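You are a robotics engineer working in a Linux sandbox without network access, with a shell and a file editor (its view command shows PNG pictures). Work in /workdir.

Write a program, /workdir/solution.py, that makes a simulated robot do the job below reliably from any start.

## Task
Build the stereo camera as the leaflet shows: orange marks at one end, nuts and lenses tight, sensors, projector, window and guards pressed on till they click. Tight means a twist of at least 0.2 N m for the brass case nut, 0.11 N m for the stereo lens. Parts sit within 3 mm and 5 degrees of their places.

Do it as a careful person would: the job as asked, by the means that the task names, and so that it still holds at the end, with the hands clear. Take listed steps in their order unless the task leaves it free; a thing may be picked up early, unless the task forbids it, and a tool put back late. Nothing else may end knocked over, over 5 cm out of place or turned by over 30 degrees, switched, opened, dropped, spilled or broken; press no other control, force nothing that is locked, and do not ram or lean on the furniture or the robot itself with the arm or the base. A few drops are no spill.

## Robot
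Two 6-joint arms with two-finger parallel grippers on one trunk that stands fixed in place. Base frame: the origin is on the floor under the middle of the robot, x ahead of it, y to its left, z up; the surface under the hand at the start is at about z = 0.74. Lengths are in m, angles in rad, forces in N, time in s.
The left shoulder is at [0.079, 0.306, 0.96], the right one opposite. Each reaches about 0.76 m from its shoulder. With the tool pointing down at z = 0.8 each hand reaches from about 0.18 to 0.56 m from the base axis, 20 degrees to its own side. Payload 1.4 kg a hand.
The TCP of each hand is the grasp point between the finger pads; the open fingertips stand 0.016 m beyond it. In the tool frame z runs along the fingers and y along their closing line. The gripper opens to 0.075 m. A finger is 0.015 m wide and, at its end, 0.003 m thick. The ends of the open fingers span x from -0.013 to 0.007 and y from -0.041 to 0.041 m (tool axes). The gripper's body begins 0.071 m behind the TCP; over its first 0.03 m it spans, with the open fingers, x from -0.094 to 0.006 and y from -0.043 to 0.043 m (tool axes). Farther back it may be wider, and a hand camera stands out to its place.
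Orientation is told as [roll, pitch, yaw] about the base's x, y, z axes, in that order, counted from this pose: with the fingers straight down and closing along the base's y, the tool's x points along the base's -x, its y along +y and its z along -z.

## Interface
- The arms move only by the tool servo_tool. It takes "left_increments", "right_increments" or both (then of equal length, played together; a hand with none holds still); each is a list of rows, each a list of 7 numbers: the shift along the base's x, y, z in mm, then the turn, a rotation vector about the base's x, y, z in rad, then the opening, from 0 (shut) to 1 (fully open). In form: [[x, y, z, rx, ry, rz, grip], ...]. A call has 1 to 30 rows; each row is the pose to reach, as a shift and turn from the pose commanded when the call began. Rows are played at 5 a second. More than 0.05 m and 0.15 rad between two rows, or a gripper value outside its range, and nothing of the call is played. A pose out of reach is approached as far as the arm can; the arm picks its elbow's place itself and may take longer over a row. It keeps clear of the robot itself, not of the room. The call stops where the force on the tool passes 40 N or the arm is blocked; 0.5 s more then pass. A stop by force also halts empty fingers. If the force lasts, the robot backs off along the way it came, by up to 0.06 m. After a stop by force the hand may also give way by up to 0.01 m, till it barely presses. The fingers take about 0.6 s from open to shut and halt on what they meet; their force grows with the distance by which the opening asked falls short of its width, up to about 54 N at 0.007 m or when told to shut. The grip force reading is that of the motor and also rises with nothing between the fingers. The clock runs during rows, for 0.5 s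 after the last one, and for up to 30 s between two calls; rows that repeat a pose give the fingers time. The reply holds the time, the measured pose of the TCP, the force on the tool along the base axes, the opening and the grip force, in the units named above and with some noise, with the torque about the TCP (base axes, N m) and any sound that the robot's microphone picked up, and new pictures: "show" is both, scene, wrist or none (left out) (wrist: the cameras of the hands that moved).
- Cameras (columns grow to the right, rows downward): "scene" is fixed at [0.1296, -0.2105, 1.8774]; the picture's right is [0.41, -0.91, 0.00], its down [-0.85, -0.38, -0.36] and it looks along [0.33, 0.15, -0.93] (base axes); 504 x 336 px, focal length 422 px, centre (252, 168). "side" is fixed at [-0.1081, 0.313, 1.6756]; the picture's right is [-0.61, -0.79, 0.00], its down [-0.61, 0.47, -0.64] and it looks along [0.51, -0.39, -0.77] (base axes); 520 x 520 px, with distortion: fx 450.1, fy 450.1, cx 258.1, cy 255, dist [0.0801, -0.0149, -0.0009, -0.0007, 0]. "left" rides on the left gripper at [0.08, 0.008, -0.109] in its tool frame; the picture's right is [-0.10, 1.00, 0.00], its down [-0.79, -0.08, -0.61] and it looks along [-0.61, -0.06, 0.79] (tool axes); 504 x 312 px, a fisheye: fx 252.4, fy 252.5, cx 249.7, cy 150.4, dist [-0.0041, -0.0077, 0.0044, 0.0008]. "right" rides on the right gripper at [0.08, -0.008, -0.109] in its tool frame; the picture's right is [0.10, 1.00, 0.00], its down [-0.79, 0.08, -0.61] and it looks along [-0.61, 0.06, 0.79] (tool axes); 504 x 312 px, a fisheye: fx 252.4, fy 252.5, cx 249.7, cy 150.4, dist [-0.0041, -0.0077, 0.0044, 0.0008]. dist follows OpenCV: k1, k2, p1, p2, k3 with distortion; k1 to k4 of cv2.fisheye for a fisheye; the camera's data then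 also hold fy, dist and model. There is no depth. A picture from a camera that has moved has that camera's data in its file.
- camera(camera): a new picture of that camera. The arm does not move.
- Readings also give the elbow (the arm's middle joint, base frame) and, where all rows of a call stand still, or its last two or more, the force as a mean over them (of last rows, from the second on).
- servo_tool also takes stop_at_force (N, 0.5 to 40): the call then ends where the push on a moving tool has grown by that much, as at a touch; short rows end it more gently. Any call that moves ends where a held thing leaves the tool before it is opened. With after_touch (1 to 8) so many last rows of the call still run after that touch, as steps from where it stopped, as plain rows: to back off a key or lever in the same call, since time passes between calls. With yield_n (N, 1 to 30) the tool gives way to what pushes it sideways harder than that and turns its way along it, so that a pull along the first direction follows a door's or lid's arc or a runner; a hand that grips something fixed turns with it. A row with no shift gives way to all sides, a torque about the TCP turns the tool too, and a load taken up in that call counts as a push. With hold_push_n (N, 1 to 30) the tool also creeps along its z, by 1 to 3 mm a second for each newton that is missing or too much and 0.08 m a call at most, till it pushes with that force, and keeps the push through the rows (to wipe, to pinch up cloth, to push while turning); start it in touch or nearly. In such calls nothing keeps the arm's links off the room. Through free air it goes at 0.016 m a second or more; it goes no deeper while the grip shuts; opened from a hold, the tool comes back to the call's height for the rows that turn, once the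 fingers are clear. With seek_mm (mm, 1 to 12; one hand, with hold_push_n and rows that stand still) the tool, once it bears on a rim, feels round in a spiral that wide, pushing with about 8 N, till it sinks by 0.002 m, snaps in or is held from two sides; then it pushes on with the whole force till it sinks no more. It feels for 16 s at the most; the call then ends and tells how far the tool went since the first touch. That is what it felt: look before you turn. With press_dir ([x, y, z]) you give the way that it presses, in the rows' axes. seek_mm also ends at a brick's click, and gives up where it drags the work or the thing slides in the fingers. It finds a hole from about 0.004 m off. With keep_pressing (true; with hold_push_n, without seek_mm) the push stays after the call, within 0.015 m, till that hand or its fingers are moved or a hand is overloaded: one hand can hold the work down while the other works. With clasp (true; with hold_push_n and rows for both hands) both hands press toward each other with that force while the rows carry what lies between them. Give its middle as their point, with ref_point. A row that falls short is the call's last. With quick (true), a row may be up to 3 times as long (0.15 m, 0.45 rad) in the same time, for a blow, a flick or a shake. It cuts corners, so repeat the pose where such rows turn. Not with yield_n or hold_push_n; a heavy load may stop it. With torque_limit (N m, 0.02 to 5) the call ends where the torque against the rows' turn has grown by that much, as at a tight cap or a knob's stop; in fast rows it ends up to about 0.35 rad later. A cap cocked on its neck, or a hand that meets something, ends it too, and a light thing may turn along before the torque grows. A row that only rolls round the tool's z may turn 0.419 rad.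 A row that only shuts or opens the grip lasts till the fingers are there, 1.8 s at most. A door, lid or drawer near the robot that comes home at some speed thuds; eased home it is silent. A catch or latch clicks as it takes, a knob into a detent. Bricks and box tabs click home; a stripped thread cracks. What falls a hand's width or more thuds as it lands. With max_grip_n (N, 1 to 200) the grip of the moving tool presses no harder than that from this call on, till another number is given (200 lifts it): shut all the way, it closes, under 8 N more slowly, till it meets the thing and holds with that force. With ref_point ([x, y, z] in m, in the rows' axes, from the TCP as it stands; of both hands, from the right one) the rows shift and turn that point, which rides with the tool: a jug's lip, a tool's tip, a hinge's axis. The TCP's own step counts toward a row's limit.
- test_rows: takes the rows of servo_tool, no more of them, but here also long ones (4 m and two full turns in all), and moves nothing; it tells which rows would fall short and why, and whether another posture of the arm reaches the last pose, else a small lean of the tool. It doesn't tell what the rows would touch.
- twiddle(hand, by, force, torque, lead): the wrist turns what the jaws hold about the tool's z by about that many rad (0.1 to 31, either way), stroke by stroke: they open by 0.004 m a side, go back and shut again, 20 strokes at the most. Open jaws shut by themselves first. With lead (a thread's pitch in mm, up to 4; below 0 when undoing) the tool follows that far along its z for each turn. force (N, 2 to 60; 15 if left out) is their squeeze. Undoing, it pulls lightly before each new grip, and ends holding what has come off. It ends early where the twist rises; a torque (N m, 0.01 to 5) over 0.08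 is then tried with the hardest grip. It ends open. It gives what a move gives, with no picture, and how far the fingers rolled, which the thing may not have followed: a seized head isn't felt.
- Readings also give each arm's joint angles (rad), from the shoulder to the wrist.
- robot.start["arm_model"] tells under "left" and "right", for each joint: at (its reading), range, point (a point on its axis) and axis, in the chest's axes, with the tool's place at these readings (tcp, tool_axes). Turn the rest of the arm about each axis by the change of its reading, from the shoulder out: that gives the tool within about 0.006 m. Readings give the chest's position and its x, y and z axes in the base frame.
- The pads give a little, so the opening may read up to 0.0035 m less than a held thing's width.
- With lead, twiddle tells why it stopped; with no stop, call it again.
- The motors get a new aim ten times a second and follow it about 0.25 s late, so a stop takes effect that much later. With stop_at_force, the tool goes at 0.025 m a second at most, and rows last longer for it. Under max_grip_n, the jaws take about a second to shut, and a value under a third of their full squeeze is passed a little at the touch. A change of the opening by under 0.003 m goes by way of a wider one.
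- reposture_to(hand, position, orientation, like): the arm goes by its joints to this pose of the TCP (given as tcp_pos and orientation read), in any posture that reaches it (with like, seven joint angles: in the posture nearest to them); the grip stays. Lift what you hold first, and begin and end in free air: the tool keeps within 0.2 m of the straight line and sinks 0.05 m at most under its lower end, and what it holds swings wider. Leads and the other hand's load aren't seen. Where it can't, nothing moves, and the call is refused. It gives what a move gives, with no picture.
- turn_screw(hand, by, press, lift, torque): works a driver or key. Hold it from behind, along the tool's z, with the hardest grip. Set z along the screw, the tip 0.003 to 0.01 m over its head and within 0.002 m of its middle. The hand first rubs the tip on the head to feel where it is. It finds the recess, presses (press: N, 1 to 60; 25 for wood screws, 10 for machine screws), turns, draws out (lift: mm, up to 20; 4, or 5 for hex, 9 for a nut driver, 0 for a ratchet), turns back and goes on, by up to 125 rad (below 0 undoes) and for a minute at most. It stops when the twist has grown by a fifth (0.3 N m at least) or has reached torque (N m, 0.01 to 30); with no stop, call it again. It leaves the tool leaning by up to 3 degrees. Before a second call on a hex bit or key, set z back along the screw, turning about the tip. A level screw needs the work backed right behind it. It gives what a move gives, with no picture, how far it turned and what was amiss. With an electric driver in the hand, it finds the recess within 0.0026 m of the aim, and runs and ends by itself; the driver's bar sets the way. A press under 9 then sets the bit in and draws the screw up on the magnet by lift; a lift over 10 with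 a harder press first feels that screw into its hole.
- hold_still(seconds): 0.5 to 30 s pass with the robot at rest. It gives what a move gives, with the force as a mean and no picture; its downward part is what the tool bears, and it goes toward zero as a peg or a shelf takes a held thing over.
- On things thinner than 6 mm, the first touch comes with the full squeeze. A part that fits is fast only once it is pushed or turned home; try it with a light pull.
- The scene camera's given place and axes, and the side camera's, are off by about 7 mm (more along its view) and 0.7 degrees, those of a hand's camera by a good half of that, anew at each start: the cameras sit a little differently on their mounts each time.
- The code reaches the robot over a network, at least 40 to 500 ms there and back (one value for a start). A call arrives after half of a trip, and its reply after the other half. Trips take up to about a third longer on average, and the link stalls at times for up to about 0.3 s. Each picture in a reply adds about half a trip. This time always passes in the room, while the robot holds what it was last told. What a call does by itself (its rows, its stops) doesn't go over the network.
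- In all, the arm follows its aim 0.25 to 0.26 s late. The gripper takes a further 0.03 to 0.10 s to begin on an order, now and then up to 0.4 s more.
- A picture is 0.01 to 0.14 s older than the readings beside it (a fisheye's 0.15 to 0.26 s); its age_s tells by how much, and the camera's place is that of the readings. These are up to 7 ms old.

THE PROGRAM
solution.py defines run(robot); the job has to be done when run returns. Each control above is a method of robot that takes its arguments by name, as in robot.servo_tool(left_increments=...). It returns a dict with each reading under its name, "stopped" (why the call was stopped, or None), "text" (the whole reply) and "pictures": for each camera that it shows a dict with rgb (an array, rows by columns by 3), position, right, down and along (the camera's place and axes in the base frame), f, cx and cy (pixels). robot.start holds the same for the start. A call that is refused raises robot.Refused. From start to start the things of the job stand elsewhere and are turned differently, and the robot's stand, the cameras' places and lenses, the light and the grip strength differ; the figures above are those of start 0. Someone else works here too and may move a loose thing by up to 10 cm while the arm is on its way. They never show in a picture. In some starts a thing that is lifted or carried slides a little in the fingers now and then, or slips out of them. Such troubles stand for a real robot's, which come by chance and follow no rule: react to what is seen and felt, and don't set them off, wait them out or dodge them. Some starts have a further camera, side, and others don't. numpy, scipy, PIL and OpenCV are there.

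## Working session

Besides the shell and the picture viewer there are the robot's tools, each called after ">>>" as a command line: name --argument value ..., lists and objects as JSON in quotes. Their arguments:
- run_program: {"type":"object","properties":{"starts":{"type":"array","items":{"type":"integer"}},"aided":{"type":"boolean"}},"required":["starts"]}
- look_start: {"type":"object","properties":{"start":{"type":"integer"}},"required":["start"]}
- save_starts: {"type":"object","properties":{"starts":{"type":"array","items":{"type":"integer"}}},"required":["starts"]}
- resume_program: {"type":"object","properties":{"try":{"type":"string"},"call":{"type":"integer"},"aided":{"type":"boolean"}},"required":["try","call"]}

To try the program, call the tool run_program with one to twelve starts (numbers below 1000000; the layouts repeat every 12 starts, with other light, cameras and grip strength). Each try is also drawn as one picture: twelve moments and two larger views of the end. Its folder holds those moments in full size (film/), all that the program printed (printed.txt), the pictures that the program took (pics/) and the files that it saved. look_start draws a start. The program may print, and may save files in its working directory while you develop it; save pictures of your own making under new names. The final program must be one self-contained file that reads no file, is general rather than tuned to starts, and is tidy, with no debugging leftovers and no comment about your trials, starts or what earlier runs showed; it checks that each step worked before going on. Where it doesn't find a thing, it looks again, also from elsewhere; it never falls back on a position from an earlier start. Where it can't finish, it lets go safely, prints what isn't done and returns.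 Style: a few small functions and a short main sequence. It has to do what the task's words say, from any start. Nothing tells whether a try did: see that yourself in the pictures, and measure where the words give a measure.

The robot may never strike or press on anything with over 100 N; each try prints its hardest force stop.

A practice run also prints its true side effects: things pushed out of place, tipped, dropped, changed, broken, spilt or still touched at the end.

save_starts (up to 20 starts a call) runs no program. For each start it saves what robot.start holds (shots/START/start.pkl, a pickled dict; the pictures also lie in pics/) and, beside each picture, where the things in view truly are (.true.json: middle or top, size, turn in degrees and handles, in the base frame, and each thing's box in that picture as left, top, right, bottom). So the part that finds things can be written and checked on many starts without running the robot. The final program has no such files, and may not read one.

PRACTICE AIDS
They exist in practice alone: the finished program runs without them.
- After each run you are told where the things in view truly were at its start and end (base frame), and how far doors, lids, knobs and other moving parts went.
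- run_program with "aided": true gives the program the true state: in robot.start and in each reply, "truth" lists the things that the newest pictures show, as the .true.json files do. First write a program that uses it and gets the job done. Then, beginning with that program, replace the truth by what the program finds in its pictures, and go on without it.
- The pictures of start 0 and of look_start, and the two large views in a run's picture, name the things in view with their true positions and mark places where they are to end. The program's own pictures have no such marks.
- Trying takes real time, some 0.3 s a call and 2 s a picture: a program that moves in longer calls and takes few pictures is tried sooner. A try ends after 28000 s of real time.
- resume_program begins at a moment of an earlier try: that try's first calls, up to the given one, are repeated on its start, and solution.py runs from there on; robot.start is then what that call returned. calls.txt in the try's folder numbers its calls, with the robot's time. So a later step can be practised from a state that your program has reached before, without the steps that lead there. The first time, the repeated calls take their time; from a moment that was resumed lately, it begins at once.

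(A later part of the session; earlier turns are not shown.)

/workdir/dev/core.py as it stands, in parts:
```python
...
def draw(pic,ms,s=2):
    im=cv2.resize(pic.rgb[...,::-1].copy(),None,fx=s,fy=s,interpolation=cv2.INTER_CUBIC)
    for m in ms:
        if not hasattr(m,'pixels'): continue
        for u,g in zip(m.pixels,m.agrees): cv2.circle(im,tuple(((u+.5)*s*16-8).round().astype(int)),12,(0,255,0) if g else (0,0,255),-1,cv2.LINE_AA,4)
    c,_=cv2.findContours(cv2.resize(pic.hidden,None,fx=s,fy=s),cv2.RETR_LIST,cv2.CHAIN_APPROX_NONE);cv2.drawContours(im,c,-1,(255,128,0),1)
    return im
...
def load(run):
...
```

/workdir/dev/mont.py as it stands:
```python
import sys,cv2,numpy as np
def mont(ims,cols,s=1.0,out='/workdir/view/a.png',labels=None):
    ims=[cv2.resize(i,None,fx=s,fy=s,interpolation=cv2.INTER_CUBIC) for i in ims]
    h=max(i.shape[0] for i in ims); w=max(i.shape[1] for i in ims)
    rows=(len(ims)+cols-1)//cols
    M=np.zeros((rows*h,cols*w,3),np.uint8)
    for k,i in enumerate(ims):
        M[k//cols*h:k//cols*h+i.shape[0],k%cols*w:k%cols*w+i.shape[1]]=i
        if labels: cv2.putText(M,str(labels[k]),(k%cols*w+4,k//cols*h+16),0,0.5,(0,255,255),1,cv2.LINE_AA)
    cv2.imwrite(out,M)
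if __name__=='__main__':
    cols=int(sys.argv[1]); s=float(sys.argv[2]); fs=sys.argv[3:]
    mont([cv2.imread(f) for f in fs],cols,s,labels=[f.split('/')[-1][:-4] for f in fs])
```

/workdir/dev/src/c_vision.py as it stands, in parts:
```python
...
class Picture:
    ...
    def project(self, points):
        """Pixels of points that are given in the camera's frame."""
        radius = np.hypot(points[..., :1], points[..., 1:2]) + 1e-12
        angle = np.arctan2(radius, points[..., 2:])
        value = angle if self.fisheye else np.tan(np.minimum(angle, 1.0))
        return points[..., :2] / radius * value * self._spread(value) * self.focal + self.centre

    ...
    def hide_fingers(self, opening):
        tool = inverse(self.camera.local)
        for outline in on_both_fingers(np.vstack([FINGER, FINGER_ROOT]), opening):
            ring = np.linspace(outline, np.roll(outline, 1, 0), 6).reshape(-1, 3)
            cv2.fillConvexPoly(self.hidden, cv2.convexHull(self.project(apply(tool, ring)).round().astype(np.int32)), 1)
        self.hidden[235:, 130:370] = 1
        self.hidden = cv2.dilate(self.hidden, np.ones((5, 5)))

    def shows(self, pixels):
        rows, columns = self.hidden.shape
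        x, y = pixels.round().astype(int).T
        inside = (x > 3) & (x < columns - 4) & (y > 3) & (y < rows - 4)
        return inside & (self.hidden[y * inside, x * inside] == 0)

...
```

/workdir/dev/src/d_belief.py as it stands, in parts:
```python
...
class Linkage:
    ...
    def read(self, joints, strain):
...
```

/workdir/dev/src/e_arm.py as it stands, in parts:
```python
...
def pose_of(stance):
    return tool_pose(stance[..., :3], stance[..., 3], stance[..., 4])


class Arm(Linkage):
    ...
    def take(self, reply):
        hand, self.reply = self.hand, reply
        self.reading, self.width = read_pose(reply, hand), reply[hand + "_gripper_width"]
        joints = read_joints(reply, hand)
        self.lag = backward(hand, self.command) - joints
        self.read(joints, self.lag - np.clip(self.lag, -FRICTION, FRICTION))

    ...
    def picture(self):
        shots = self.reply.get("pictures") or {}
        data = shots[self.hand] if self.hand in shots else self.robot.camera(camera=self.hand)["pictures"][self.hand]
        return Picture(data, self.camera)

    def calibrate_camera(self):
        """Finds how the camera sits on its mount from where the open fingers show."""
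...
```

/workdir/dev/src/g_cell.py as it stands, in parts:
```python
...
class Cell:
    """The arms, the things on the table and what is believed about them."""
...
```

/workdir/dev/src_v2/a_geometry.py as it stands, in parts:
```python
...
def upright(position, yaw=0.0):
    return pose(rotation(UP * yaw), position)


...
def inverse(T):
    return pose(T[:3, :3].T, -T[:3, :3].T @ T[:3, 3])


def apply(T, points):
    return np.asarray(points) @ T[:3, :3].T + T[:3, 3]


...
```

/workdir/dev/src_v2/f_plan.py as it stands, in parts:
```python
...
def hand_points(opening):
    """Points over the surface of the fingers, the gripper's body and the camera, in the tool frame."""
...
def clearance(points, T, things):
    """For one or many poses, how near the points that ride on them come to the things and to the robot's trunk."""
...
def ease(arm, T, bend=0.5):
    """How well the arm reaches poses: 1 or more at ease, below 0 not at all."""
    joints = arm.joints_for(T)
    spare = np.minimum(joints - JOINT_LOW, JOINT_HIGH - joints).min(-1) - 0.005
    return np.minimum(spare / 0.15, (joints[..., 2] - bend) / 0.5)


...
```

```bash
cd /workdir; cat > dev/t28.py <<'E'
exec(open('/workdir/dev/t11.py').read().split("if __name__")[0])
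class R: start=pickle.load(open(f'shots/0/start.pkl','rb'))
cell=Cell(R);arm=cell.arms[0];p=arm.picture();p.hide_fingers(.075);rng=np.random.default_rng(0)
N=800
small=np.c_[rng.uniform(.2,.75,N),rng.uniform(-.03,.58,N)]
longs=np.c_[rng.uniform(.4,.74,N),rng.uniform(-.03,.48,N),rng.uniform(-np.pi,np.pi,N)]
SP=np.array([[x,y,z] for x in(-.015,.015) for y in(-.015,.015) for z in(0,.03)]);LP=np.array([[x,y,.025] for x in np.linspace(-.1,.125,10) for y in(-.02,.02)])
def vis(C,P,lim):
    l=apply(inverse(C),P.reshape(-1,3));d=P.reshape(-1,3)-C[:3,3];n=np.linalg.norm(d,axis=1)
    return (p.shows(p.project(l))&(d[:,2]/n<lim)&(n<.47)).reshape(P.shape[:-1])
S=np.c_[small,np.full(N,.74)][:,None]+SP;Lq=np.array([apply(upright([x,y,.74],a),LP) for x,y,a in longs])
C={}
for v in itertools.product(np.arange(.25,.56,.05),(.0,.1,.2,.3,.4),(.92,.95,.98),(-1.2,-.8,-.4,0,.4,.8,1.2),(-.3,-.15,0,.15,.3,.45)):
    T=pose_of(np.array(v))
    if ease(arm,T,.4)<=.2 or clearance(hand_points(.075),T,[])<.02: continue
    Cm=T@arm.camera.local;a=vis(Cm,S,-.68).all(1);b=vis(Cm,Lq,-.58);C[v]=np.r_[a,(b.mean(1)>.8)&b[:,:2].all(1)]
print(len(C))
def val(sel): return (1-.12**sum(C[v]*1 for v in sel)).sum()
for n in (5,7,9):
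    sel=[]
    for i in range(n): sel.append(max(C,key=lambda v:val(sel+[v])))
    for it in range(2):
        for i in range(n): sel[i]=max(C,key=lambda v:val(sel[:i]+sel[i+1:]+[v]))
    s=sum(C[v]*1 for v in sel).reshape(2,N);print(np.array(sel),(s>0).mean(1),(s>1).mean(1))
E
time python dev/t28.py
```

```text
2517
[[ 0.45  0.2   0.98 -0.8   0.15]
 [ 0.5   0.2   0.92  1.2  -0.15]
 [ 0.45  0.4   0.95 -1.2  -0.15]
 [ 0.4   0.1   0.95  1.2  -0.15]
 [ 0.45  0.4   0.95  1.2   0.  ]] [0.9  0.77] [0.43 0.19]
[[ 0.4   0.3   0.95  0.    0.  ]
 [ 0.5   0.2   0.92  1.2  -0.15]
 [ 0.45  0.4   0.95 -1.2  -0.3 ]
 [ 0.45  0.1   0.95  1.2  -0.3 ]
 [ 0.45  0.4   0.95  1.2   0.  ]
 [ 0.5   0.2   0.95 -0.4   0.15]
 [ 0.5   0.2   0.95 -1.2   0.15]] [0.93 0.9 ] [0.57 0.46]
[[ 0.45  0.3   0.95  0.    0.  ]
 [ 0.5   0.2   0.95 -1.2   0.15]
 [ 0.45  0.4   0.95 -1.2  -0.3 ]
 [ 0.45  0.1   0.95  1.2  -0.3 ]
 [ 0.45  0.4   0.95  1.2   0.  ]
 [ 0.5   0.2   0.95 -0.4   0.15]
 [ 0.35  0.2   0.92 -0.4  -0.15]
 [ 0.5   0.2   0.92  1.2  -0.15]
 [ 0.5   0.4   0.95  1.2   0.15]] [0.98 0.94] [0.72 0.58]
real	0m13.413s
user	0m12.461s
sys	0m0.094s
```

```bash
cd /workdir; sed -i 's/p.hide_fingers(.075)/p.hide_fingers(0.004)/; s/for n in (5,7,9)/for n in (4,6,8)/; s/(-1.2,-.8,-.4,0,.4,.8,1.2)/(-.8,-.4,0,.4,.8)/' dev/t28.py; python dev/t28.py; cat > /tmp/v.py <<'E'
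exec(open('/workdir/dev/core.py').read())
L=load('013');ims=[]
class R: start=L[0][2]
cell=Cell(R)
for a in cell.arms: a.calibrate_camera()
for e in L:
    for a in cell.arms:
        if a.hand in (e[2].get('pictures') or {}) and e[2][a.hand+'_gripper_width']<.016 and len(ims)<12:
            a.take(e[2]);p=a.picture();p.hide_fingers(a.width);ims.append(draw(p,[],1))
mont(ims[::3],2,1.4)
E
python /tmp/v.py
```

```text
1732
[[ 0.45  0.3   0.95  0.    0.  ]
 [ 0.45  0.3   0.92  0.8  -0.15]
 [ 0.5   0.4   0.95 -0.8   0.15]
 [ 0.4   0.1   0.95  0.8  -0.3 ]] [0.74 0.72] [0.29 0.17]
[[ 0.45  0.3   0.95  0.    0.  ]
 [ 0.5   0.2   0.95 -0.4   0.15]
 [ 0.5   0.4   0.95 -0.8   0.15]
 [ 0.45  0.1   0.92  0.8  -0.15]
 [ 0.5   0.2   0.95  0.8   0.15]
 [ 0.3   0.3   0.95  0.   -0.3 ]] [0.86 0.87] [0.47 0.39]
[[ 0.45  0.3   0.95  0.    0.  ]
 [ 0.35  0.2   0.92 -0.4  -0.3 ]
 [ 0.5   0.2   0.95 -0.4   0.15]
 [ 0.45  0.1   0.92  0.8  -0.15]
 [ 0.5   0.2   0.95  0.8   0.15]
 [ 0.3   0.3   0.95  0.   -0.3 ]
 [ 0.5   0.4   0.95 -0.8   0.15]
 [ 0.55  0.3   0.95 -0.8   0.3 ]] [0.9  0.93] [0.6  0.58]
```

View /workdir/view/a.png

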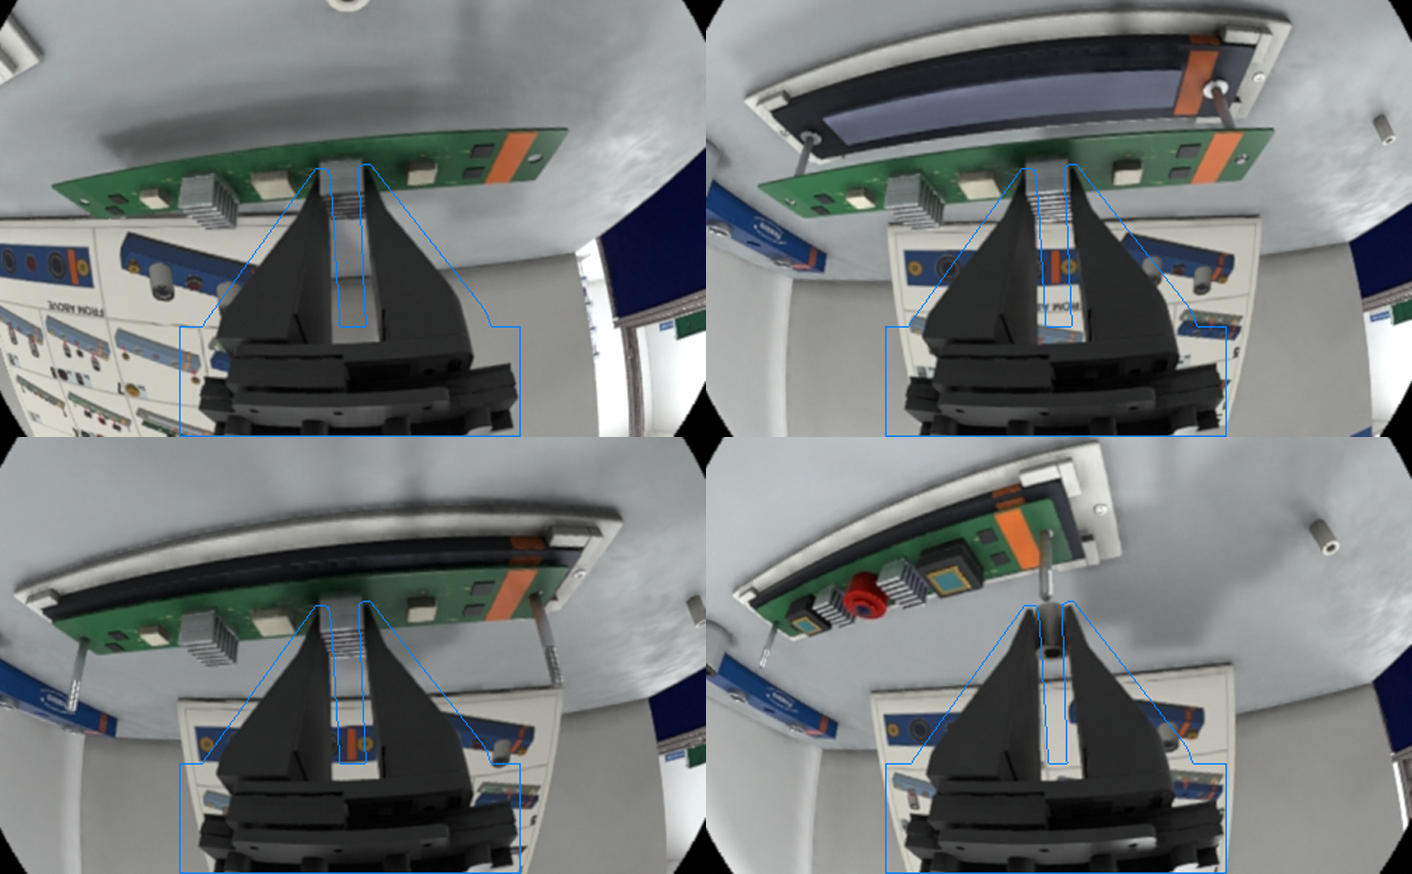

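```bash
cd /workdir; ls runs; grep -E "==|peck|sweep|press|left|lifted" runs/013_start1/printed.txt | cut -c1-190 | head -75
```

```text
002_start7
003_start0
005_start2
006_start26
007_start26
008_start7
009_start1
010_start1
010_start6
011_start1
012_start1
013_start1
014_start1
015_start1
016_start36
016_start37
016_start38
016_start39
016_start40
016_start41
016_start42
016_start43
016_start44
016_start45
016_start46
016_start47
left {'plate': np.True_}
left {'plate': np.True_, 'board': np.True_}
== board left 0.87 -0.03 [-0. 29.]
 lifted True in hand [ 0.3 -0.4  1.8  3.7  0.4  8.6] B[-255.3 112.1 39.9 y0.4 t0.9] T[-255 113 38 y0 t1] #14 lag[  3.8   0.1   9.    1.7 -20.3   0.9] F[-0.4 -0.6 -2. ] Mz-0.01 w15.1 g52
 peck [2.3, 1.2, 0.5] 3.3 -> -1.6 True B[0.4 -0.7 58.4 y0.3 t0.2] T[0 -1 57 y0 t1] #19 lag[ -9.8   2.5 -10.4  16.5  39.5  -4.5] F[0.7 0.4 0.1] Mz0.01 w15.1 g52
 peck [1.3, 1.3, 0.7] 1.9 -> -7.0 True B[0.0 -1.0 53.0 y0.2 t0.5] T[0 -1 53 y0 t0] #24 lag[-6.6  3.3 -5.3 10.5 28.4 -8.4] F[0.2 0.  0.4] Mz0.04 w15.1 g52
 press 2 B[0.4 -0.5 17.2 y0.3 t0.1] True B[0.2 -1.0 17.1 y0.3 t0.5] T[0 -1 17 y0 t1] #26 lag[-5.8  1.8 -6.7  9.7 23.7 -8.4] F[ 0.1 -0.7  1.9] Mz0.05 w15.1 g52
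 left True B[-0.2 -0.8 17.4 y-0.0 t0.8] T[-1 -1 17 y0 t0]
== sensor left 0.86 0.0 [-0.  22.8]
 lifted True in hand [-0.1  0.5 -0.3  0.7  2.5 -2.9] B[-148.5 -124.3 40.3 y-52.7 t0.6] T[-149 -124 40 y-53 t1] #36 lag[  2.9  -1.1   4.8  -0.7 -13.1   0.3] F[ 0.2  0.3 -1.3] Mz0.00 w27.1 g52
 peck [1.9, 0.4] 5.6 -> -0.4 True B[-61.8 -2.1 24.2 y0.2 t0.7] T[-62 -2 23 y0 t0] #40 lag[ -9.3   2.7 -11.1  13.7  40.2  -0.7] F[0.5 0.1 2.4] Mz-0.03 w27.1 g53
 peck [2.0, 1.5, 1.1, 1.1, 0.7, 0.7, 0.6] 1.4 -> -0.3 True B[-63.2 -0.7 24.4 y0.4 t0.2] T[-63 0 23 y0 t1] #50 lag[ -8.9   4.7 -11.1  14.7  39.4  -0.1] F[ 0.4 -1.6  1.7] Mz0.04 w27.1 g52
 peck [2.0, 1.9, 2.2, 1.1, 0.5] 2.1 -> -1.8 True B[-62.3 -1.9 22.8 y0.2 t0.6] T[-62 -1 22 y0 t1] #57 lag[-8.6  1.8 -9.4  7.8 36.5 -4.1] F[ 1.2 -0.2  2.2] Mz-0.02 w27.1 g52
 peck [1.3, 0.8, 0.4] 0.0 -> -3.6 True B[-62.5 -1.9 21.0 y0.3 t0.3] T[-63 -1 20 y0 t1] #62 lag[-8.9  2.3 -7.8 10.1 37.7 -0.6] F[-0.4 -0.8  1.4] Mz-0.02 w27.1 g52
 press 5 B[-62.3 -1.7 20.2 y0.3 t0.4] True B[-62.4 -1.6 20.0 y0.3 t0.4] T[-62 -1 19 y0 t1] #63 lag[-16.4   5.2 -16.9  21.8  64.7  -1.9] F[-1.9  0.2  4. ] Mz-0.03 w27.1 g52
 left True B[-62.3 -1.7 20.1 y0.1 t0.7] T[-62 -1 19 y0 t0]
== sensor left 0.85 0.0 [ 0.3 21.8]
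 lifted True in hand [-0.9  0.1 -0.1  0.1 -0.4 -2.3] B[-340.6 -120.7 41.1 y-32.2 t0.6] T[-339 -120 41 y-32 t1] #73 lag[  4.    1.4   4.    4.6 -12.1  -1.2] F[ 0.2 -0.4 -2. ] Mz-0.02 w27.1 g5
 peck [2.6, 1.4, 0.9, 1.5, 1.4, 1.9, 0.6] 1.8 -> -0.6 True B[62.5 -1.3 23.5 y-89.8 t0.4] T[62 -2 23 y-90 t1] #83 lag[ -8.5   3.  -12.6  17.7  35.3  -2.6] F[-3.6  2.6  0.6] Mz-0.02 w27.1 g52
 peck [0.9, 0.4] -0.6 -> -4.0 True B[61.8 -1.0 20.1 y-89.7 t0.2] T[62 -1 20 y-90 t0] #87 lag[-8.1  5.2 -9.3 19.7 37.5 -1.2] F[ 1.7 -1.8  2.2] Mz-0.05 w27.1 g52
 press 5 B[62.4 -0.9 19.4 y-89.7 t0.2] True B[62.1 -0.8 19.3 y-89.7 t0.2] T[62 -1 19 y-90 t1] #88 lag[-14.7   8.7 -20.1  32.9  64.   -4.6] F[-0.7 -0.1  4.5] Mz-0.05 w27.1 g52
 left True B[61.7 -0.5 19.2 y-89.8 t0.2] T[61 -1 19 y-90 t0]
== projector left 0.86 0.0 [-69.9  14.8]
 lifted True in hand [ 0.  -0.2  1.5 -1.8  3.4  0.2] B[-387.8 -12.2 40.6 y23.0 t0.9] T[-387 -12 40 y23 t1] #98 lag[  2.3  -0.2   4.8   5.9 -12.9  -0.6] F[-1.2 -0.5 -1.4] Mz0.01 w27.8 g52
 peck [2.6, 2.3, 1.3, 1.0, 0.8, 0.5] 3.5 -> -0.4 True B[-0.1 -0.6 23.8 y-77.6 t0.3] T[-1 -1 24 y-78 t0] #106 lag[ -7.    0.7 -10.3  13.   31.5   0.4] F[-2.   1.   2.7] Mz0.03 w27.8 g52
  sweep [-0.2 -0.   0.4] B[0.2 -0.5 24.2 y-69.1 t0.6] T[-1 -1 24 y-69 t1]
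  sweep [-0.3  0.3  0. ] B[-0.0 0.2 24.6 y-60.7 t0.1] T[-1 0 24 y-61 t0]
  sweep [-0.9  0.1 -0.4] B[-0.3 -0.5 24.9 y-51.9 t0.2] T[-1 -1 24 y-52 t0]
  sweep [-0.2 -0.1 -0.7] B[-0.4 -0.7 24.7 y-43.2 t0.3] T[-1 -1 24 y-43 t0]
  sweep [-0.  -0.3 -0.5] B[-0.5 -1.1 24.7 y-34.6 t0.5] T[-1 -1 24 y-35 t0]
  sweep [ 0.4 -0.4 -0.5] B[0.1 -1.7 24.8 y-25.8 t0.7] T[-1 -2 24 y-26 t0]
  sweep [ 1.   0.2 -0.6] B[1.1 -1.5 24.7 y-17.6 t0.5] T[0 -2 24 y-18 t0]
  sweep [ 0.8  1.2 -0.5] B[1.5 -1.0 24.8 y-9.2 t0.6] T[1 -1 24 y-9 t0]
  sweep [ 0.3  1.5 -0.6] B[-0.2 -1.0 23.0 y-0.7 t0.4] T[-1 -1 22 y-1 t1]
  sweep [ 0.3 -0.1  1.2] B[-0.1 -0.4 20.8 y5.6 t0.6] T[-1 0 20 y6 t1]
 press 5 B[-0.6 -0.3 20.7 y6.0 t0.5] True B[-0.2 -0.5 20.7 y5.9 t0.5] T[-1 0 20 y6 t1] #117 lag[-13.1   5.4 -17.7  19.6  52.6  46.4] F[0.7 0.9 2.6] Mz-0.44 w27.8 g52
 press 8 B[-0.6 0.2 20.5 y5.9 t0.5] True B[-0.3 -0.2 20.2 y5.9 t0.5] T[-1 0 20 y6 t1] #118 lag[-22.1   8.9 -27.9  34.7  87.7  46.2] F[ 3.3 -0.9  4.3] Mz-0.46 w27.8 g52
 press 12 B[-0.5 -0.4 18.9 y6.1 t0.6] True B[-0.2 -0.3 19.0 y6.1 t0.6] T[-1 0 19 y6 t0] #119 lag[-33.3  14.9 -40.4  56.2 128.8  43. ] F[-1.3  1.5  9.5] Mz-0.42 w27.8 g52
 left True B[-0.0 -0.2 18.4 y6.3 t0.2] T[-1 0 19 y6 t0]
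== spacer left 0.89 0.0 [-10.  22.]
 lifted True in hand [1.6 1.4 2.4 6.8 0.3 1.8] B[-278.7 -115.2 41.1 y57.0 t0.8] T[-279 -115 41 y57 t1] #129 lag[  2.5   0.7   4.1   0.8 -15.    1.1] F[ 0.  -0.5 -1.6] Mz0.00 w12.9 g52
 peck [2.1, 1.5, 1.7, 2.0, 1.3, 1.2, 1.6] 3.6 -> -1.7 True B[-116.1 -1.3 58.3 y39.9 t0.2] T[-116 -1 58 y40 t0] #139 lag[-8.6  2.5 -9.3  8.1 45.2  0.8] F[2.1 0.2 0.9] Mz0.01 w12.9 g51
 peck [0.5] 1.8 -> -3.7 True B[-115.9 -1.0 56.3 y40.1 t0.3] T[-116 -1 56 y40 t0] #142 lag[-8.2  2.5 -7.5  7.4 37.3  0.4] F[-0.4  0.2  1. ] Mz-0.02 w12.9 g52
 press 2 B[-115.9 -0.4 18.5 y40.0 t0.1] None B[-115.8 -0.4 18.6 y40.0 t0.1] T[-117 -1 19 y40 t0] #144 lag[-6.   1.1 -5.7  6.6 27.4  0.3] F[-0.4 -1.4  2.2] Mz0.04 w12.9 g52
 left True B[-116.2 -1.2 18.4 y40.0 t0.1] T[-117 -1 19 y40 t0]
== spacer left 0.89 0.0 [-40.  29.]
 lifted True in hand [ 2.3 -1.6  1.7 -2.6 -5.2 -3.3] B[-294.9 41.3 42.0 y125.0 t0.6] T[-295 41 42 y125 t1] #154 lag[  0.5   0.2   3.5   1.9 -13.2   1.8] F[-0.2 -0.8 -0.5] Mz0.01 w12.8 g52
 peck [2.2, 0.9, 0.7, 0.6, 0.4] 4.2 -> -0.7 False B[116.0 -2.9 59.3 y79.6 t0.5] T[114 -4 60 y80 t0] #161 lag[ -9.1   5.2 -15.4  30.6  46.5  -1.1] F[-0.5 -0.7  1.5] Mz0.00 w12.8 g52
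 peck [2.1, 1.7, 1.3, 2.4, 2.4, 2.3, 1.8] 5.7 -> -0.7 False B[113.7 -1.9 59.3 y80.0 t0.7] T[111 -3 60 y80 t1] #171 lag[ -7.4   6.5 -15.3  27.   37.1  -0.6] F[0.3 0.  1.6] Mz0.02 w12.8 g52
 peck [1.1, 1.1, 0.8, 0.8, 1.0, 0.4] 1.4 -> -0.7 False B[115.1 -0.2 59.3 y79.9 t0.1] T[113 -1 60 y80 t0] #179 lag[ -9.4   6.1 -15.3  29.2  45.2   0.1] F[-1.   0.1  2.2] Mz-0.03 w12.8 g52
 peck [0.8, 0.8, 0.8, 0.9, 0.5] 3.4 -> -0.7 False B[114.5 -1.7 59.3 y79.9 t0.4] T[112 -3 60 y80 t0] #186 lag[ -9.5   3.9 -15.3  25.6  40.9  -1.1] F[-0.5  1.1  3.4] Mz0.03 w12.8 g52
 peck [1.1, 1.1, 1.2, 1.3, 0.5] 2.6 -> -0.7 False B[115.7 0.1 59.3 y80.0 t0.1] T[113 -1 60 y80 t0] #193 lag[ -9.5   6.9 -15.6  30.4  43.4   0.3] F[ 2.3 -2.1  4.8] Mz-0.01 w12.8 g52
 peck [0.6, 0.5] 2.8 -> -0.9 False B[115.8 0.4 59.1 y79.9 t0.2] T[114 -1 60 y80 t0] #197 lag[-10.6   6.3 -15.3  34.   46.8  -2.8] F[ 0.6 -1.4  2.1] Mz0.03 w12.8 g52
 press 2 B[116.8 0.2 17.8 y79.7 t0.3] None B[116.9 0.3 18.2 y79.7 t0.4] T[115 -1 19 y80 t1] #198 lag[-7.   4.8 -8.4 24.2 24.3  3.2] F[ 1.9 -1.5  1.1] Mz0.06 w12.8 g52
 left True B[116.9 0.4 18.0 y79.7 t0.4] T[115 0 19 y80 t0]
== shell right 0.65 0.03 [90. 43.]
 lifted True in hand [ -0.2  -1.4   0.9 -10.1   8.9  11.2] B[346.0 136.4 32.0 y-95.8 t0.9] T[346 136 29 y264 t1] #209 lag[ 17.9   0.3  31.5   3.7 -95.9  -5.1] F[ 0.9  0.  -4.8] Mz0.00 w55.8 
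 peck [3.2, 3.5, 1.0, 1.1, 1.2, 0.9] 0.9 -> -13.7 True B[4.1 -6.2 46.3 y-0.0 t1.7] T[5 -4 39 y0 t2] #217 lag[  3.8   5.6  10.1  21.5 -15.1   4.1] F[ 1.9  0.9 -1.4] Mz-0.02 w55.8 g52
 press 2 B[-1.0 -0.6 16.6 y0.1 t0.3] True B[1.2 1.4 15.0 y-0.3 t0.3] T[-1 0 14 y0 t0] #219 lag[ 2.6  1.4  2.1  8.9 -9.6  1.8] F[-2.  -0.6 -0.4] Mz0.00 w55.8 g52
 left True B[1.1 -0.5 13.1 y-0.1 t0.3] T[0 -1 14 y0 t0]
== nut left 0.88 0.0 [-10.  22.]
 lifted True in hand [ 0.2  0.4  0.3 -0.6 -1.   4. ] B[-257.3 -66.6 40.1 y6.8 t0.8] T[-257 -67 40 y7 t1] #230 lag[  0.5  -1.5   5.1   0.7 -15.   -0.9] F[ 1.8  0.7 -1.3] Mz-0.01 w22.9 g52
 peck [3.2, 0.7, 0.9, 1.0, 1.0, 0.7, 0.7] 3.4 -> -4.5 True B[-115.6 -0.1 55.5 y-10.1 t0.3] T[-117 -1 55 y-10 t0] #240 lag[-9.6  1.  -7.2  5.6 38.5  0.4] F[-0.6  0.3  0.7] Mz0.01 w22.9 g52
 press 3 B[-115.5 0.9 49.6 y-10.0 t0.1] True B[-115.7 0.8 49.6 y-10.0 t0.1] T[-116 -1 50 y-10 t0] #241 lag[-10.8   2.8 -12.2   9.1  39.4   2. ] F[ 2.2 -0.6  4.5] Mz0.01 w22.9 g52
 left True B[-116.3 0.7 45.3 y167.4 t0.6] T[-115 0 45 y171 t0]
```

```bash
cd /workdir; grep -vE "^cal|^left|^right" runs/015*/printed.txt | cut -c1-200 | head -70
```

```text
   # 1 None taken
   # 2 None taken
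   # 3 None taken
[('plate', False), ('shell', True), ('guard', False), ('guard', False), ('lens', False), ('lens', False), ('projector', True), ('window', False), ('sensor', True), ('sensor', True), ('nut', True), ('n
   # 6 None taken
   # 7 None taken
== window left 0.78 0.0 [-30.3  22. ]
 at True True True [ 1.5  0.8 -0.2  1.9 -0.7  2.3]
   surprise window 56 [-3.8 -3.3  1.5 64.  24.5 -0. ]
 lifted True in hand [-2.9 -1.3  0.5 65.1 23.4  5.6] B[209.9 -154.0 42.6 y74.1 t3.8] T[210 -153 41 y72 t0] #23 lag[ 1.1 -1.8  4.4 -5.5 -4.4 -0. ] F[ 0.3  0.  -1.4] Mz0.02 w26.5 g52
 over True B[2.3 0.6 72.7 y99.9 t0.3] T[2 1 71 y97 t5] #24 lag[-0.7  0.2 -2.2  1.3  7.3  2.9] F[-3.6  1.1  0. ] Mz0.02 w26.4 g52
 peck [3.7, 0.7, 0.5] 4.0 -> -0.5 False B[-1.1 -2.1 43.6 y100.2 t0.3] T[-2 -2 42 y98 t5] #28 lag[-10.8   5.2 -13.4  24.6  46.8   1.5] F[ 1.1 -1.2  2.4] Mz0.04 w26.4 g52
 peck [2.0, 0.8, 0.8, 0.5] 3.7 -> -3.0 False B[-0.3 -1.2 41.0 y100.1 t0.8] T[-1 -1 40 y98 t4] #34 lag[ -9.8   4.1 -10.3  19.9  33.2   0.5] F[-2.7  1.   1.2] Mz-0.02 w26.4 g52
   # 35 None heard: snap
 press 5 B[-0.6 -1.2 39.9 y100.2 t0.6] False B[-0.3 -1.0 40.0 y100.2 t0.6] T[-1 -1 39 y98 t4] #35 lag[-17.2   8.1 -20.2  34.2  69.1   1.3] F[-1.5 -0.7  3. ] Mz-0.02 w26.4 g52
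 left True B[-0.2 -0.7 40.0 y100.1 t0.4] T[-1 -1 40 y98 t0]
== lens right 0.93 0.0 [29.9 28.8]
 at True True True [ 1.7  1.3  1.9  3.9 -7.  -0.3]
 lifted True in hand [ -0.5  -1.8   1.6 -20.6   4.5   3.3] B[286.9 -137.4 42.1 y-149.8 t0.2] T[285 -139 42 y210 t1] #46 lag[  3.5   2.    3.8   6.5 -14.4  -0.5] F[ 0.   0.2 -1.2] Mz-0.02 w28.5 g52
 over False B[65.1 1.6 76.7 y-130.6 t0.6] T[65 1 76 y229 t1] #47 lag[-1.8  1.4 -0.3  6.7 -3.3  7.7] F[-3.4 -1.6 -1.7] Mz-0.05 w28.5 g51
 peck [2.9, 0.5] 0.5 -> -2.2 True B[61.4 -0.1 49.5 y-129.9 t0.5] T[61 -1 50 y230 t0] #50 lag[-11.1  -5.8 -13.5 -28.4  41.1   4.8] F[-0.6  0.5  2.4] Mz-0.03 w28.5 g51
 press 3 B[62.0 0.7 49.3 y-130.0 t0.4] True B[61.4 0.1 49.4 y-130.0 t0.7] T[61 -1 50 y230 t0] #51 lag[-10.   -5.7 -15.  -29.8  49.    3.5] F[-2.6 -1.7  3. ] Mz-0.03 w28.5 g52
 left True B[61.4 -0.1 49.5 y-130.1 t0.1] T[61 -1 50 y229 t0]
 turn by left [  36.  -106.3   43.7]
  gripped #59 lag[-0.9  0.6  8.2  4.  -3.  -2.3] F[-2.5  2.9  0.5] Mz-0.01 w28.5 g52
  turn tq 0.19 fr 0.13 M[-27. -17.   6.] jl[ -2.   6.   4.  38.  -8. -12.] #60 lag[ -9.1   5.7  -8.5  25.8  40.9 -12.5] F[ 1.7 -2.2  1.3] Mz0.06 w28.5 g52
  turn tq 1.16 fr 1.81 M[-22.  -1.   3.] jl[-1. 11. -2. 18.  6.  5.] #61 lag[-4.3  3.7 -5.9 17.2 25.   6.1] F[-7.7  1.7 -0.2] Mz0.03 w28.5 g52
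 back 147 True B[61.7 -0.0 49.7 y-130.0 t0.7] T[61 0 49 y90 t0] [ 0.5 -2.  -1.1 -0.8 -7.8 -6.5] 840.1
  gripped #64 lag[-1.5  0.4 -5.4  7.8  7.  -6.2] F[-4.6  5.2 -0.4] Mz0.02 w28.3 g52
  turn tq 0.12 fr 0.14 M[-1. 30.  3.] jl[ -0.  22.  18.  32.  -1. -13.] #65 lag[-13.4   8.8 -20.7  43.1  57.4 -10.3] F[ 2.  -0.8  6. ] Mz0.03 w28.3 g52
  turn tq 5.47 fr 1.78 M[ 1. 24.  0.] jl[ -5.  38. -18.  29.  25. -15.] #66 lag[ -2.8   8.6 -16.6  40.6  25.6  -2.5] F[-5.5  1.3  2.8] Mz0.00 w28.3 g52
 back 294 True B[61.6 -0.1 49.0 y-130.1 t1.0] T[61 0 49 y-57 t0] [-2.5 -1.  -6.9 11.7 15.7  1.1] 852.1
  gripped #69 lag[-0.8 -0.9 -3.4  6.1  5.8  4.1] F[-7.7  6.  -0.4] Mz0.02 w28.0 g52
  turn tq 0.23 fr 0.13 M[-15.  22.   5.] jl[ -1.  26.  20.  43.  -3. -21.] #70 lag[-16.2  10.9 -24.2  53.4  69.5 -17.6] F[0.5 1.8 4.2] Mz0.05 w28.3 g52
  turn tq 1.15 fr 1.85 M[-1. 31.  3.] jl[ -3.  27.   7.  11.  31. -15.] #71 lag[ -3.8   8.9 -18.1  44.6  20.4  -3.6] F[-4.5  1.1  3.3] Mz0.03 w28.3 g52
 back 441 True B[61.8 -0.1 49.0 y-130.1 t1.1] T[60 0 49 y157 t0] [-1.7  0.4 -3.8 10.   5.1 -4.4] 864.6
  gripped #74 lag[-0.1  1.1 -3.1  8.1  2.9 -3.1] F[-2.9  2.7 -0.5] Mz-0.06 w28.5 g52
  turn tq 0.13 fr 0.14 M[-16.  -9.   5.] jl[  0.  19.  26.  25.  -0. -16.] #75 lag[-14.3   9.3 -21.3  44.2  55.1 -13.5] F[0.7 0.2 4.1] Mz0.05 w28.0 g52
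  turn tq 2.22 fr 1.82 M[-11.  19.   8.] jl[ -2.  28.   1.  17.  23. -19.] #76 lag[ -4.5   7.2 -16.5  37.6  21.7  -9.7] F[-6.   0.   0.5] Mz0.08 w28.0 g52
 back 588 True B[61.9 -0.3 48.8 y-130.1 t1.3] T[61 0 48 y12 t0] [-0.5 -1.2  0.   1.7 -1.1 -1.9] 876.7
  gripped #79 lag[-1.   1.2 -1.9  1.5  1.2  0.8] F[11.1 -9.1  0.8] Mz-0.02 w28.3 g52
  turn tq 0.16 fr 0.13 M[-5. 14.  7.] jl[  1.  21.   9.  47.  -5. -12.] #80 lag[-14.2   7.9 -18.7  42.5  63.5 -13.7] F[ 1.6 -1.2  1.6] Mz0.07 w28.3 g52
  turn tq 3.91 fr 1.80 M[ 5. 19.  7.] jl[ -1.  29. -11.  26.  29. -12.] #81 lag[ -3.9   7.4 -14.5  42.8  22.6  -3.6] F[-7.9  2.2  1.6] Mz0.07 w28.3 g52
 back 735 True B[61.9 -0.2 48.7 y-130.1 t1.3] T[61 0 48 y229 t0] [-0.4 -2.4  1.5 -1.2 -7.2 -2.9] 888.8
  gripped #84 lag[-1.   0.9  0.1  1.5  1.2 -0.2] F[ 3.4 -4.8 -0.3] Mz0.01 w28.7 g52
  turn tq 0.19 fr 0.13 M[-7. 20.  0.] jl[ -2.  12.  19.  41.  -7. -13.] #85 lag[-14.2   9.  -16.6  39.1  59.  -13.1] F[ 2.7 -1.9  1.2] Mz0.00 w28.7 g52
  turn tq 0.64 fr 1.83 M[-19.  17.   6.] jl[ -4.  18.   6.  14.  25. -11.] #86 lag[ -3.5   8.3 -12.8  37.   18.9  -0.4] F[-6.6  1.7  1.5] Mz0.06 w28.7 g52
 back 882 True B[62.2 -0.4 48.3 y-130.1 t1.4] T[61 0 48 y83 t0] [-2.6 -3.  -2.3  6.3  3.2 -7.9] 901.1
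  gripped #89 lag[-1.9  0.1 -2.6  6.8  1.8 -4.3] F[-3.2  3.2  1. ] Mz0.01 w28.4 g52
  turn tq 0.12 fr 0.14 M[-2. 20.  3.] jl[  1.  16.  27.  38.  -2. -14.] #90 lag[-16.9  10.  -21.4  47.4  65.4 -13.5] F[ 2.8 -2.9  2.5] Mz0.03 w28.4 g52
  turn tq 0.36 fr 1.83 M[15. 15.  4.] jl[-4. 23. 10.  9. 27. -6.] #91 lag[ -3.7   9.1 -16.5  41.   23.9   4.5] F[-6.6  1.8  2.9] Mz0.04 w28.3 g52
 back 1029 True B[62.3 -0.5 48.1 y-130.1 t1.4] T[61 0 47 y-62 t0] [  1.   -3.5   2.7  -5.  -10.2  -7.2] 913.2
  gripped #94 lag[ 0.1  0.1  1.4  1.1  1.4 -5.2] F[-6.5  5.8  0.1] Mz0.00 w28.2 g52
  turn tq 0.69 fr 0.12 M[ 13. -13.  69.] jl[ -2.  14.  14.  45. -26. -53.] #95 lag[-14.5   8.  -16.6  46.9  55.5 -55.2] F[-4.7  0.5  1.4] Mz0.69 w28.4 g52
  turn tq -0.03 fr 1.84 M[15. -7. 55.] jl[  3.  19.  14.   1.  -3. -42.] #96 lag[ -5.1   0.4 -13.2   6.    7.4 -37.8] F[ 1.8 -1.4  2.5] Mz0.55 w28.3 g52
 back 1176 True B[62.3 -0.4 48.2 y-130.1 t1.4] T[61 0 47 y229 t0] [-2.2 -3.  -2.6  5.4 -2.9 -9.7] 925.4
  gripped #99 lag[-1.7 -0.  -3.8  4.4  5.9 -0.6] F[-1.3  1.8  0.7] Mz0.00 w28.4 g52
  turn tq 0.76 fr 0.13 M[16.  9. 60.] jl[ -3.  19.  21.  41. -28. -57.] #100 lag[-16.2   9.2 -21.2  52.   61.8 -59.4] F[ 1.  -3.1  3.3] Mz0.60 w28.1 g52
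  turn tq 2.40 fr 1.85 M[ -8. -26.  73.] jl[  2.  29.   3.  14.  19. -49.] #101 lag[ -4.3   4.4 -16.9  29.8   4.9 -38.8] F[-15.1   3.4   1.7] Mz0.73 w28.1 g52
 back 1323 True B[62.1 -0.4 47.7 y-130.1 t1.4] T[61 0 47 y229 t0] [-2.5 -2.3 -4.3  5.9  8.8 -9.5] 937.5
 left False B[62.1 -0.4 47.7 y-130.1 t1.4] T[61 0 47 y229 t0]
== guard right 0.91 0.0 [29.9 29. ]
 at True True True [ 0.1  0.1 -1.7  2.3  4.   1. ]
 lifted True in hand [ 0.2 -0.9 -1.4 -5.1 -1.4 -4.9] B[260.5 -12.7 39.0 y171.1 t0.4] T[259 -13 38 y171 t1] #111 lag[  1.7   1.4   6.9   5.4 -19.2   1.9] F[ 0.4  0.7 -1.6] Mz0.00 w40.8 g52
 over True B[63.0 -0.1 96.0 y-170.8 t0.1] T[63 -1 96 y190 t1] #112 lag[ 0.4  0.3  2.   4.5 -2.3  3.2] F[-2.8 -2.6 -1.3] Mz0.03 w40.8 g52
 peck [0.9, 0.9, 0.9, 1.3, 0.9, 0.5] 1.9 -> -9.6 True B[63.4 -1.8 75.8 y-170.4 t0.9] T[63 -3 75 y190 t2] #119 lag[ -7.4  -3.7  -6.5 -12.7  31.3   5.1] F[-1.4 -2.1  0.2] Mz0.04 w40.8 g52
   # 121 None heard: snap
 press 5 B[60.7 0.8 44.1 y-170.4 t0.2] True B[61.3 0.7 44.0 y-170.4 t0.3] T[61 -1 44 y190 t1] #121 lag[-17.8 -11.1 -24.8 -47.1  73.3   1.2] F[2.5 1.4 6.5] Mz-0.01 w40.8 g52
 left True B[61.6 0.4 44.3 y-170.3 t0.4] T[61 -1 44 y190 t0]
```

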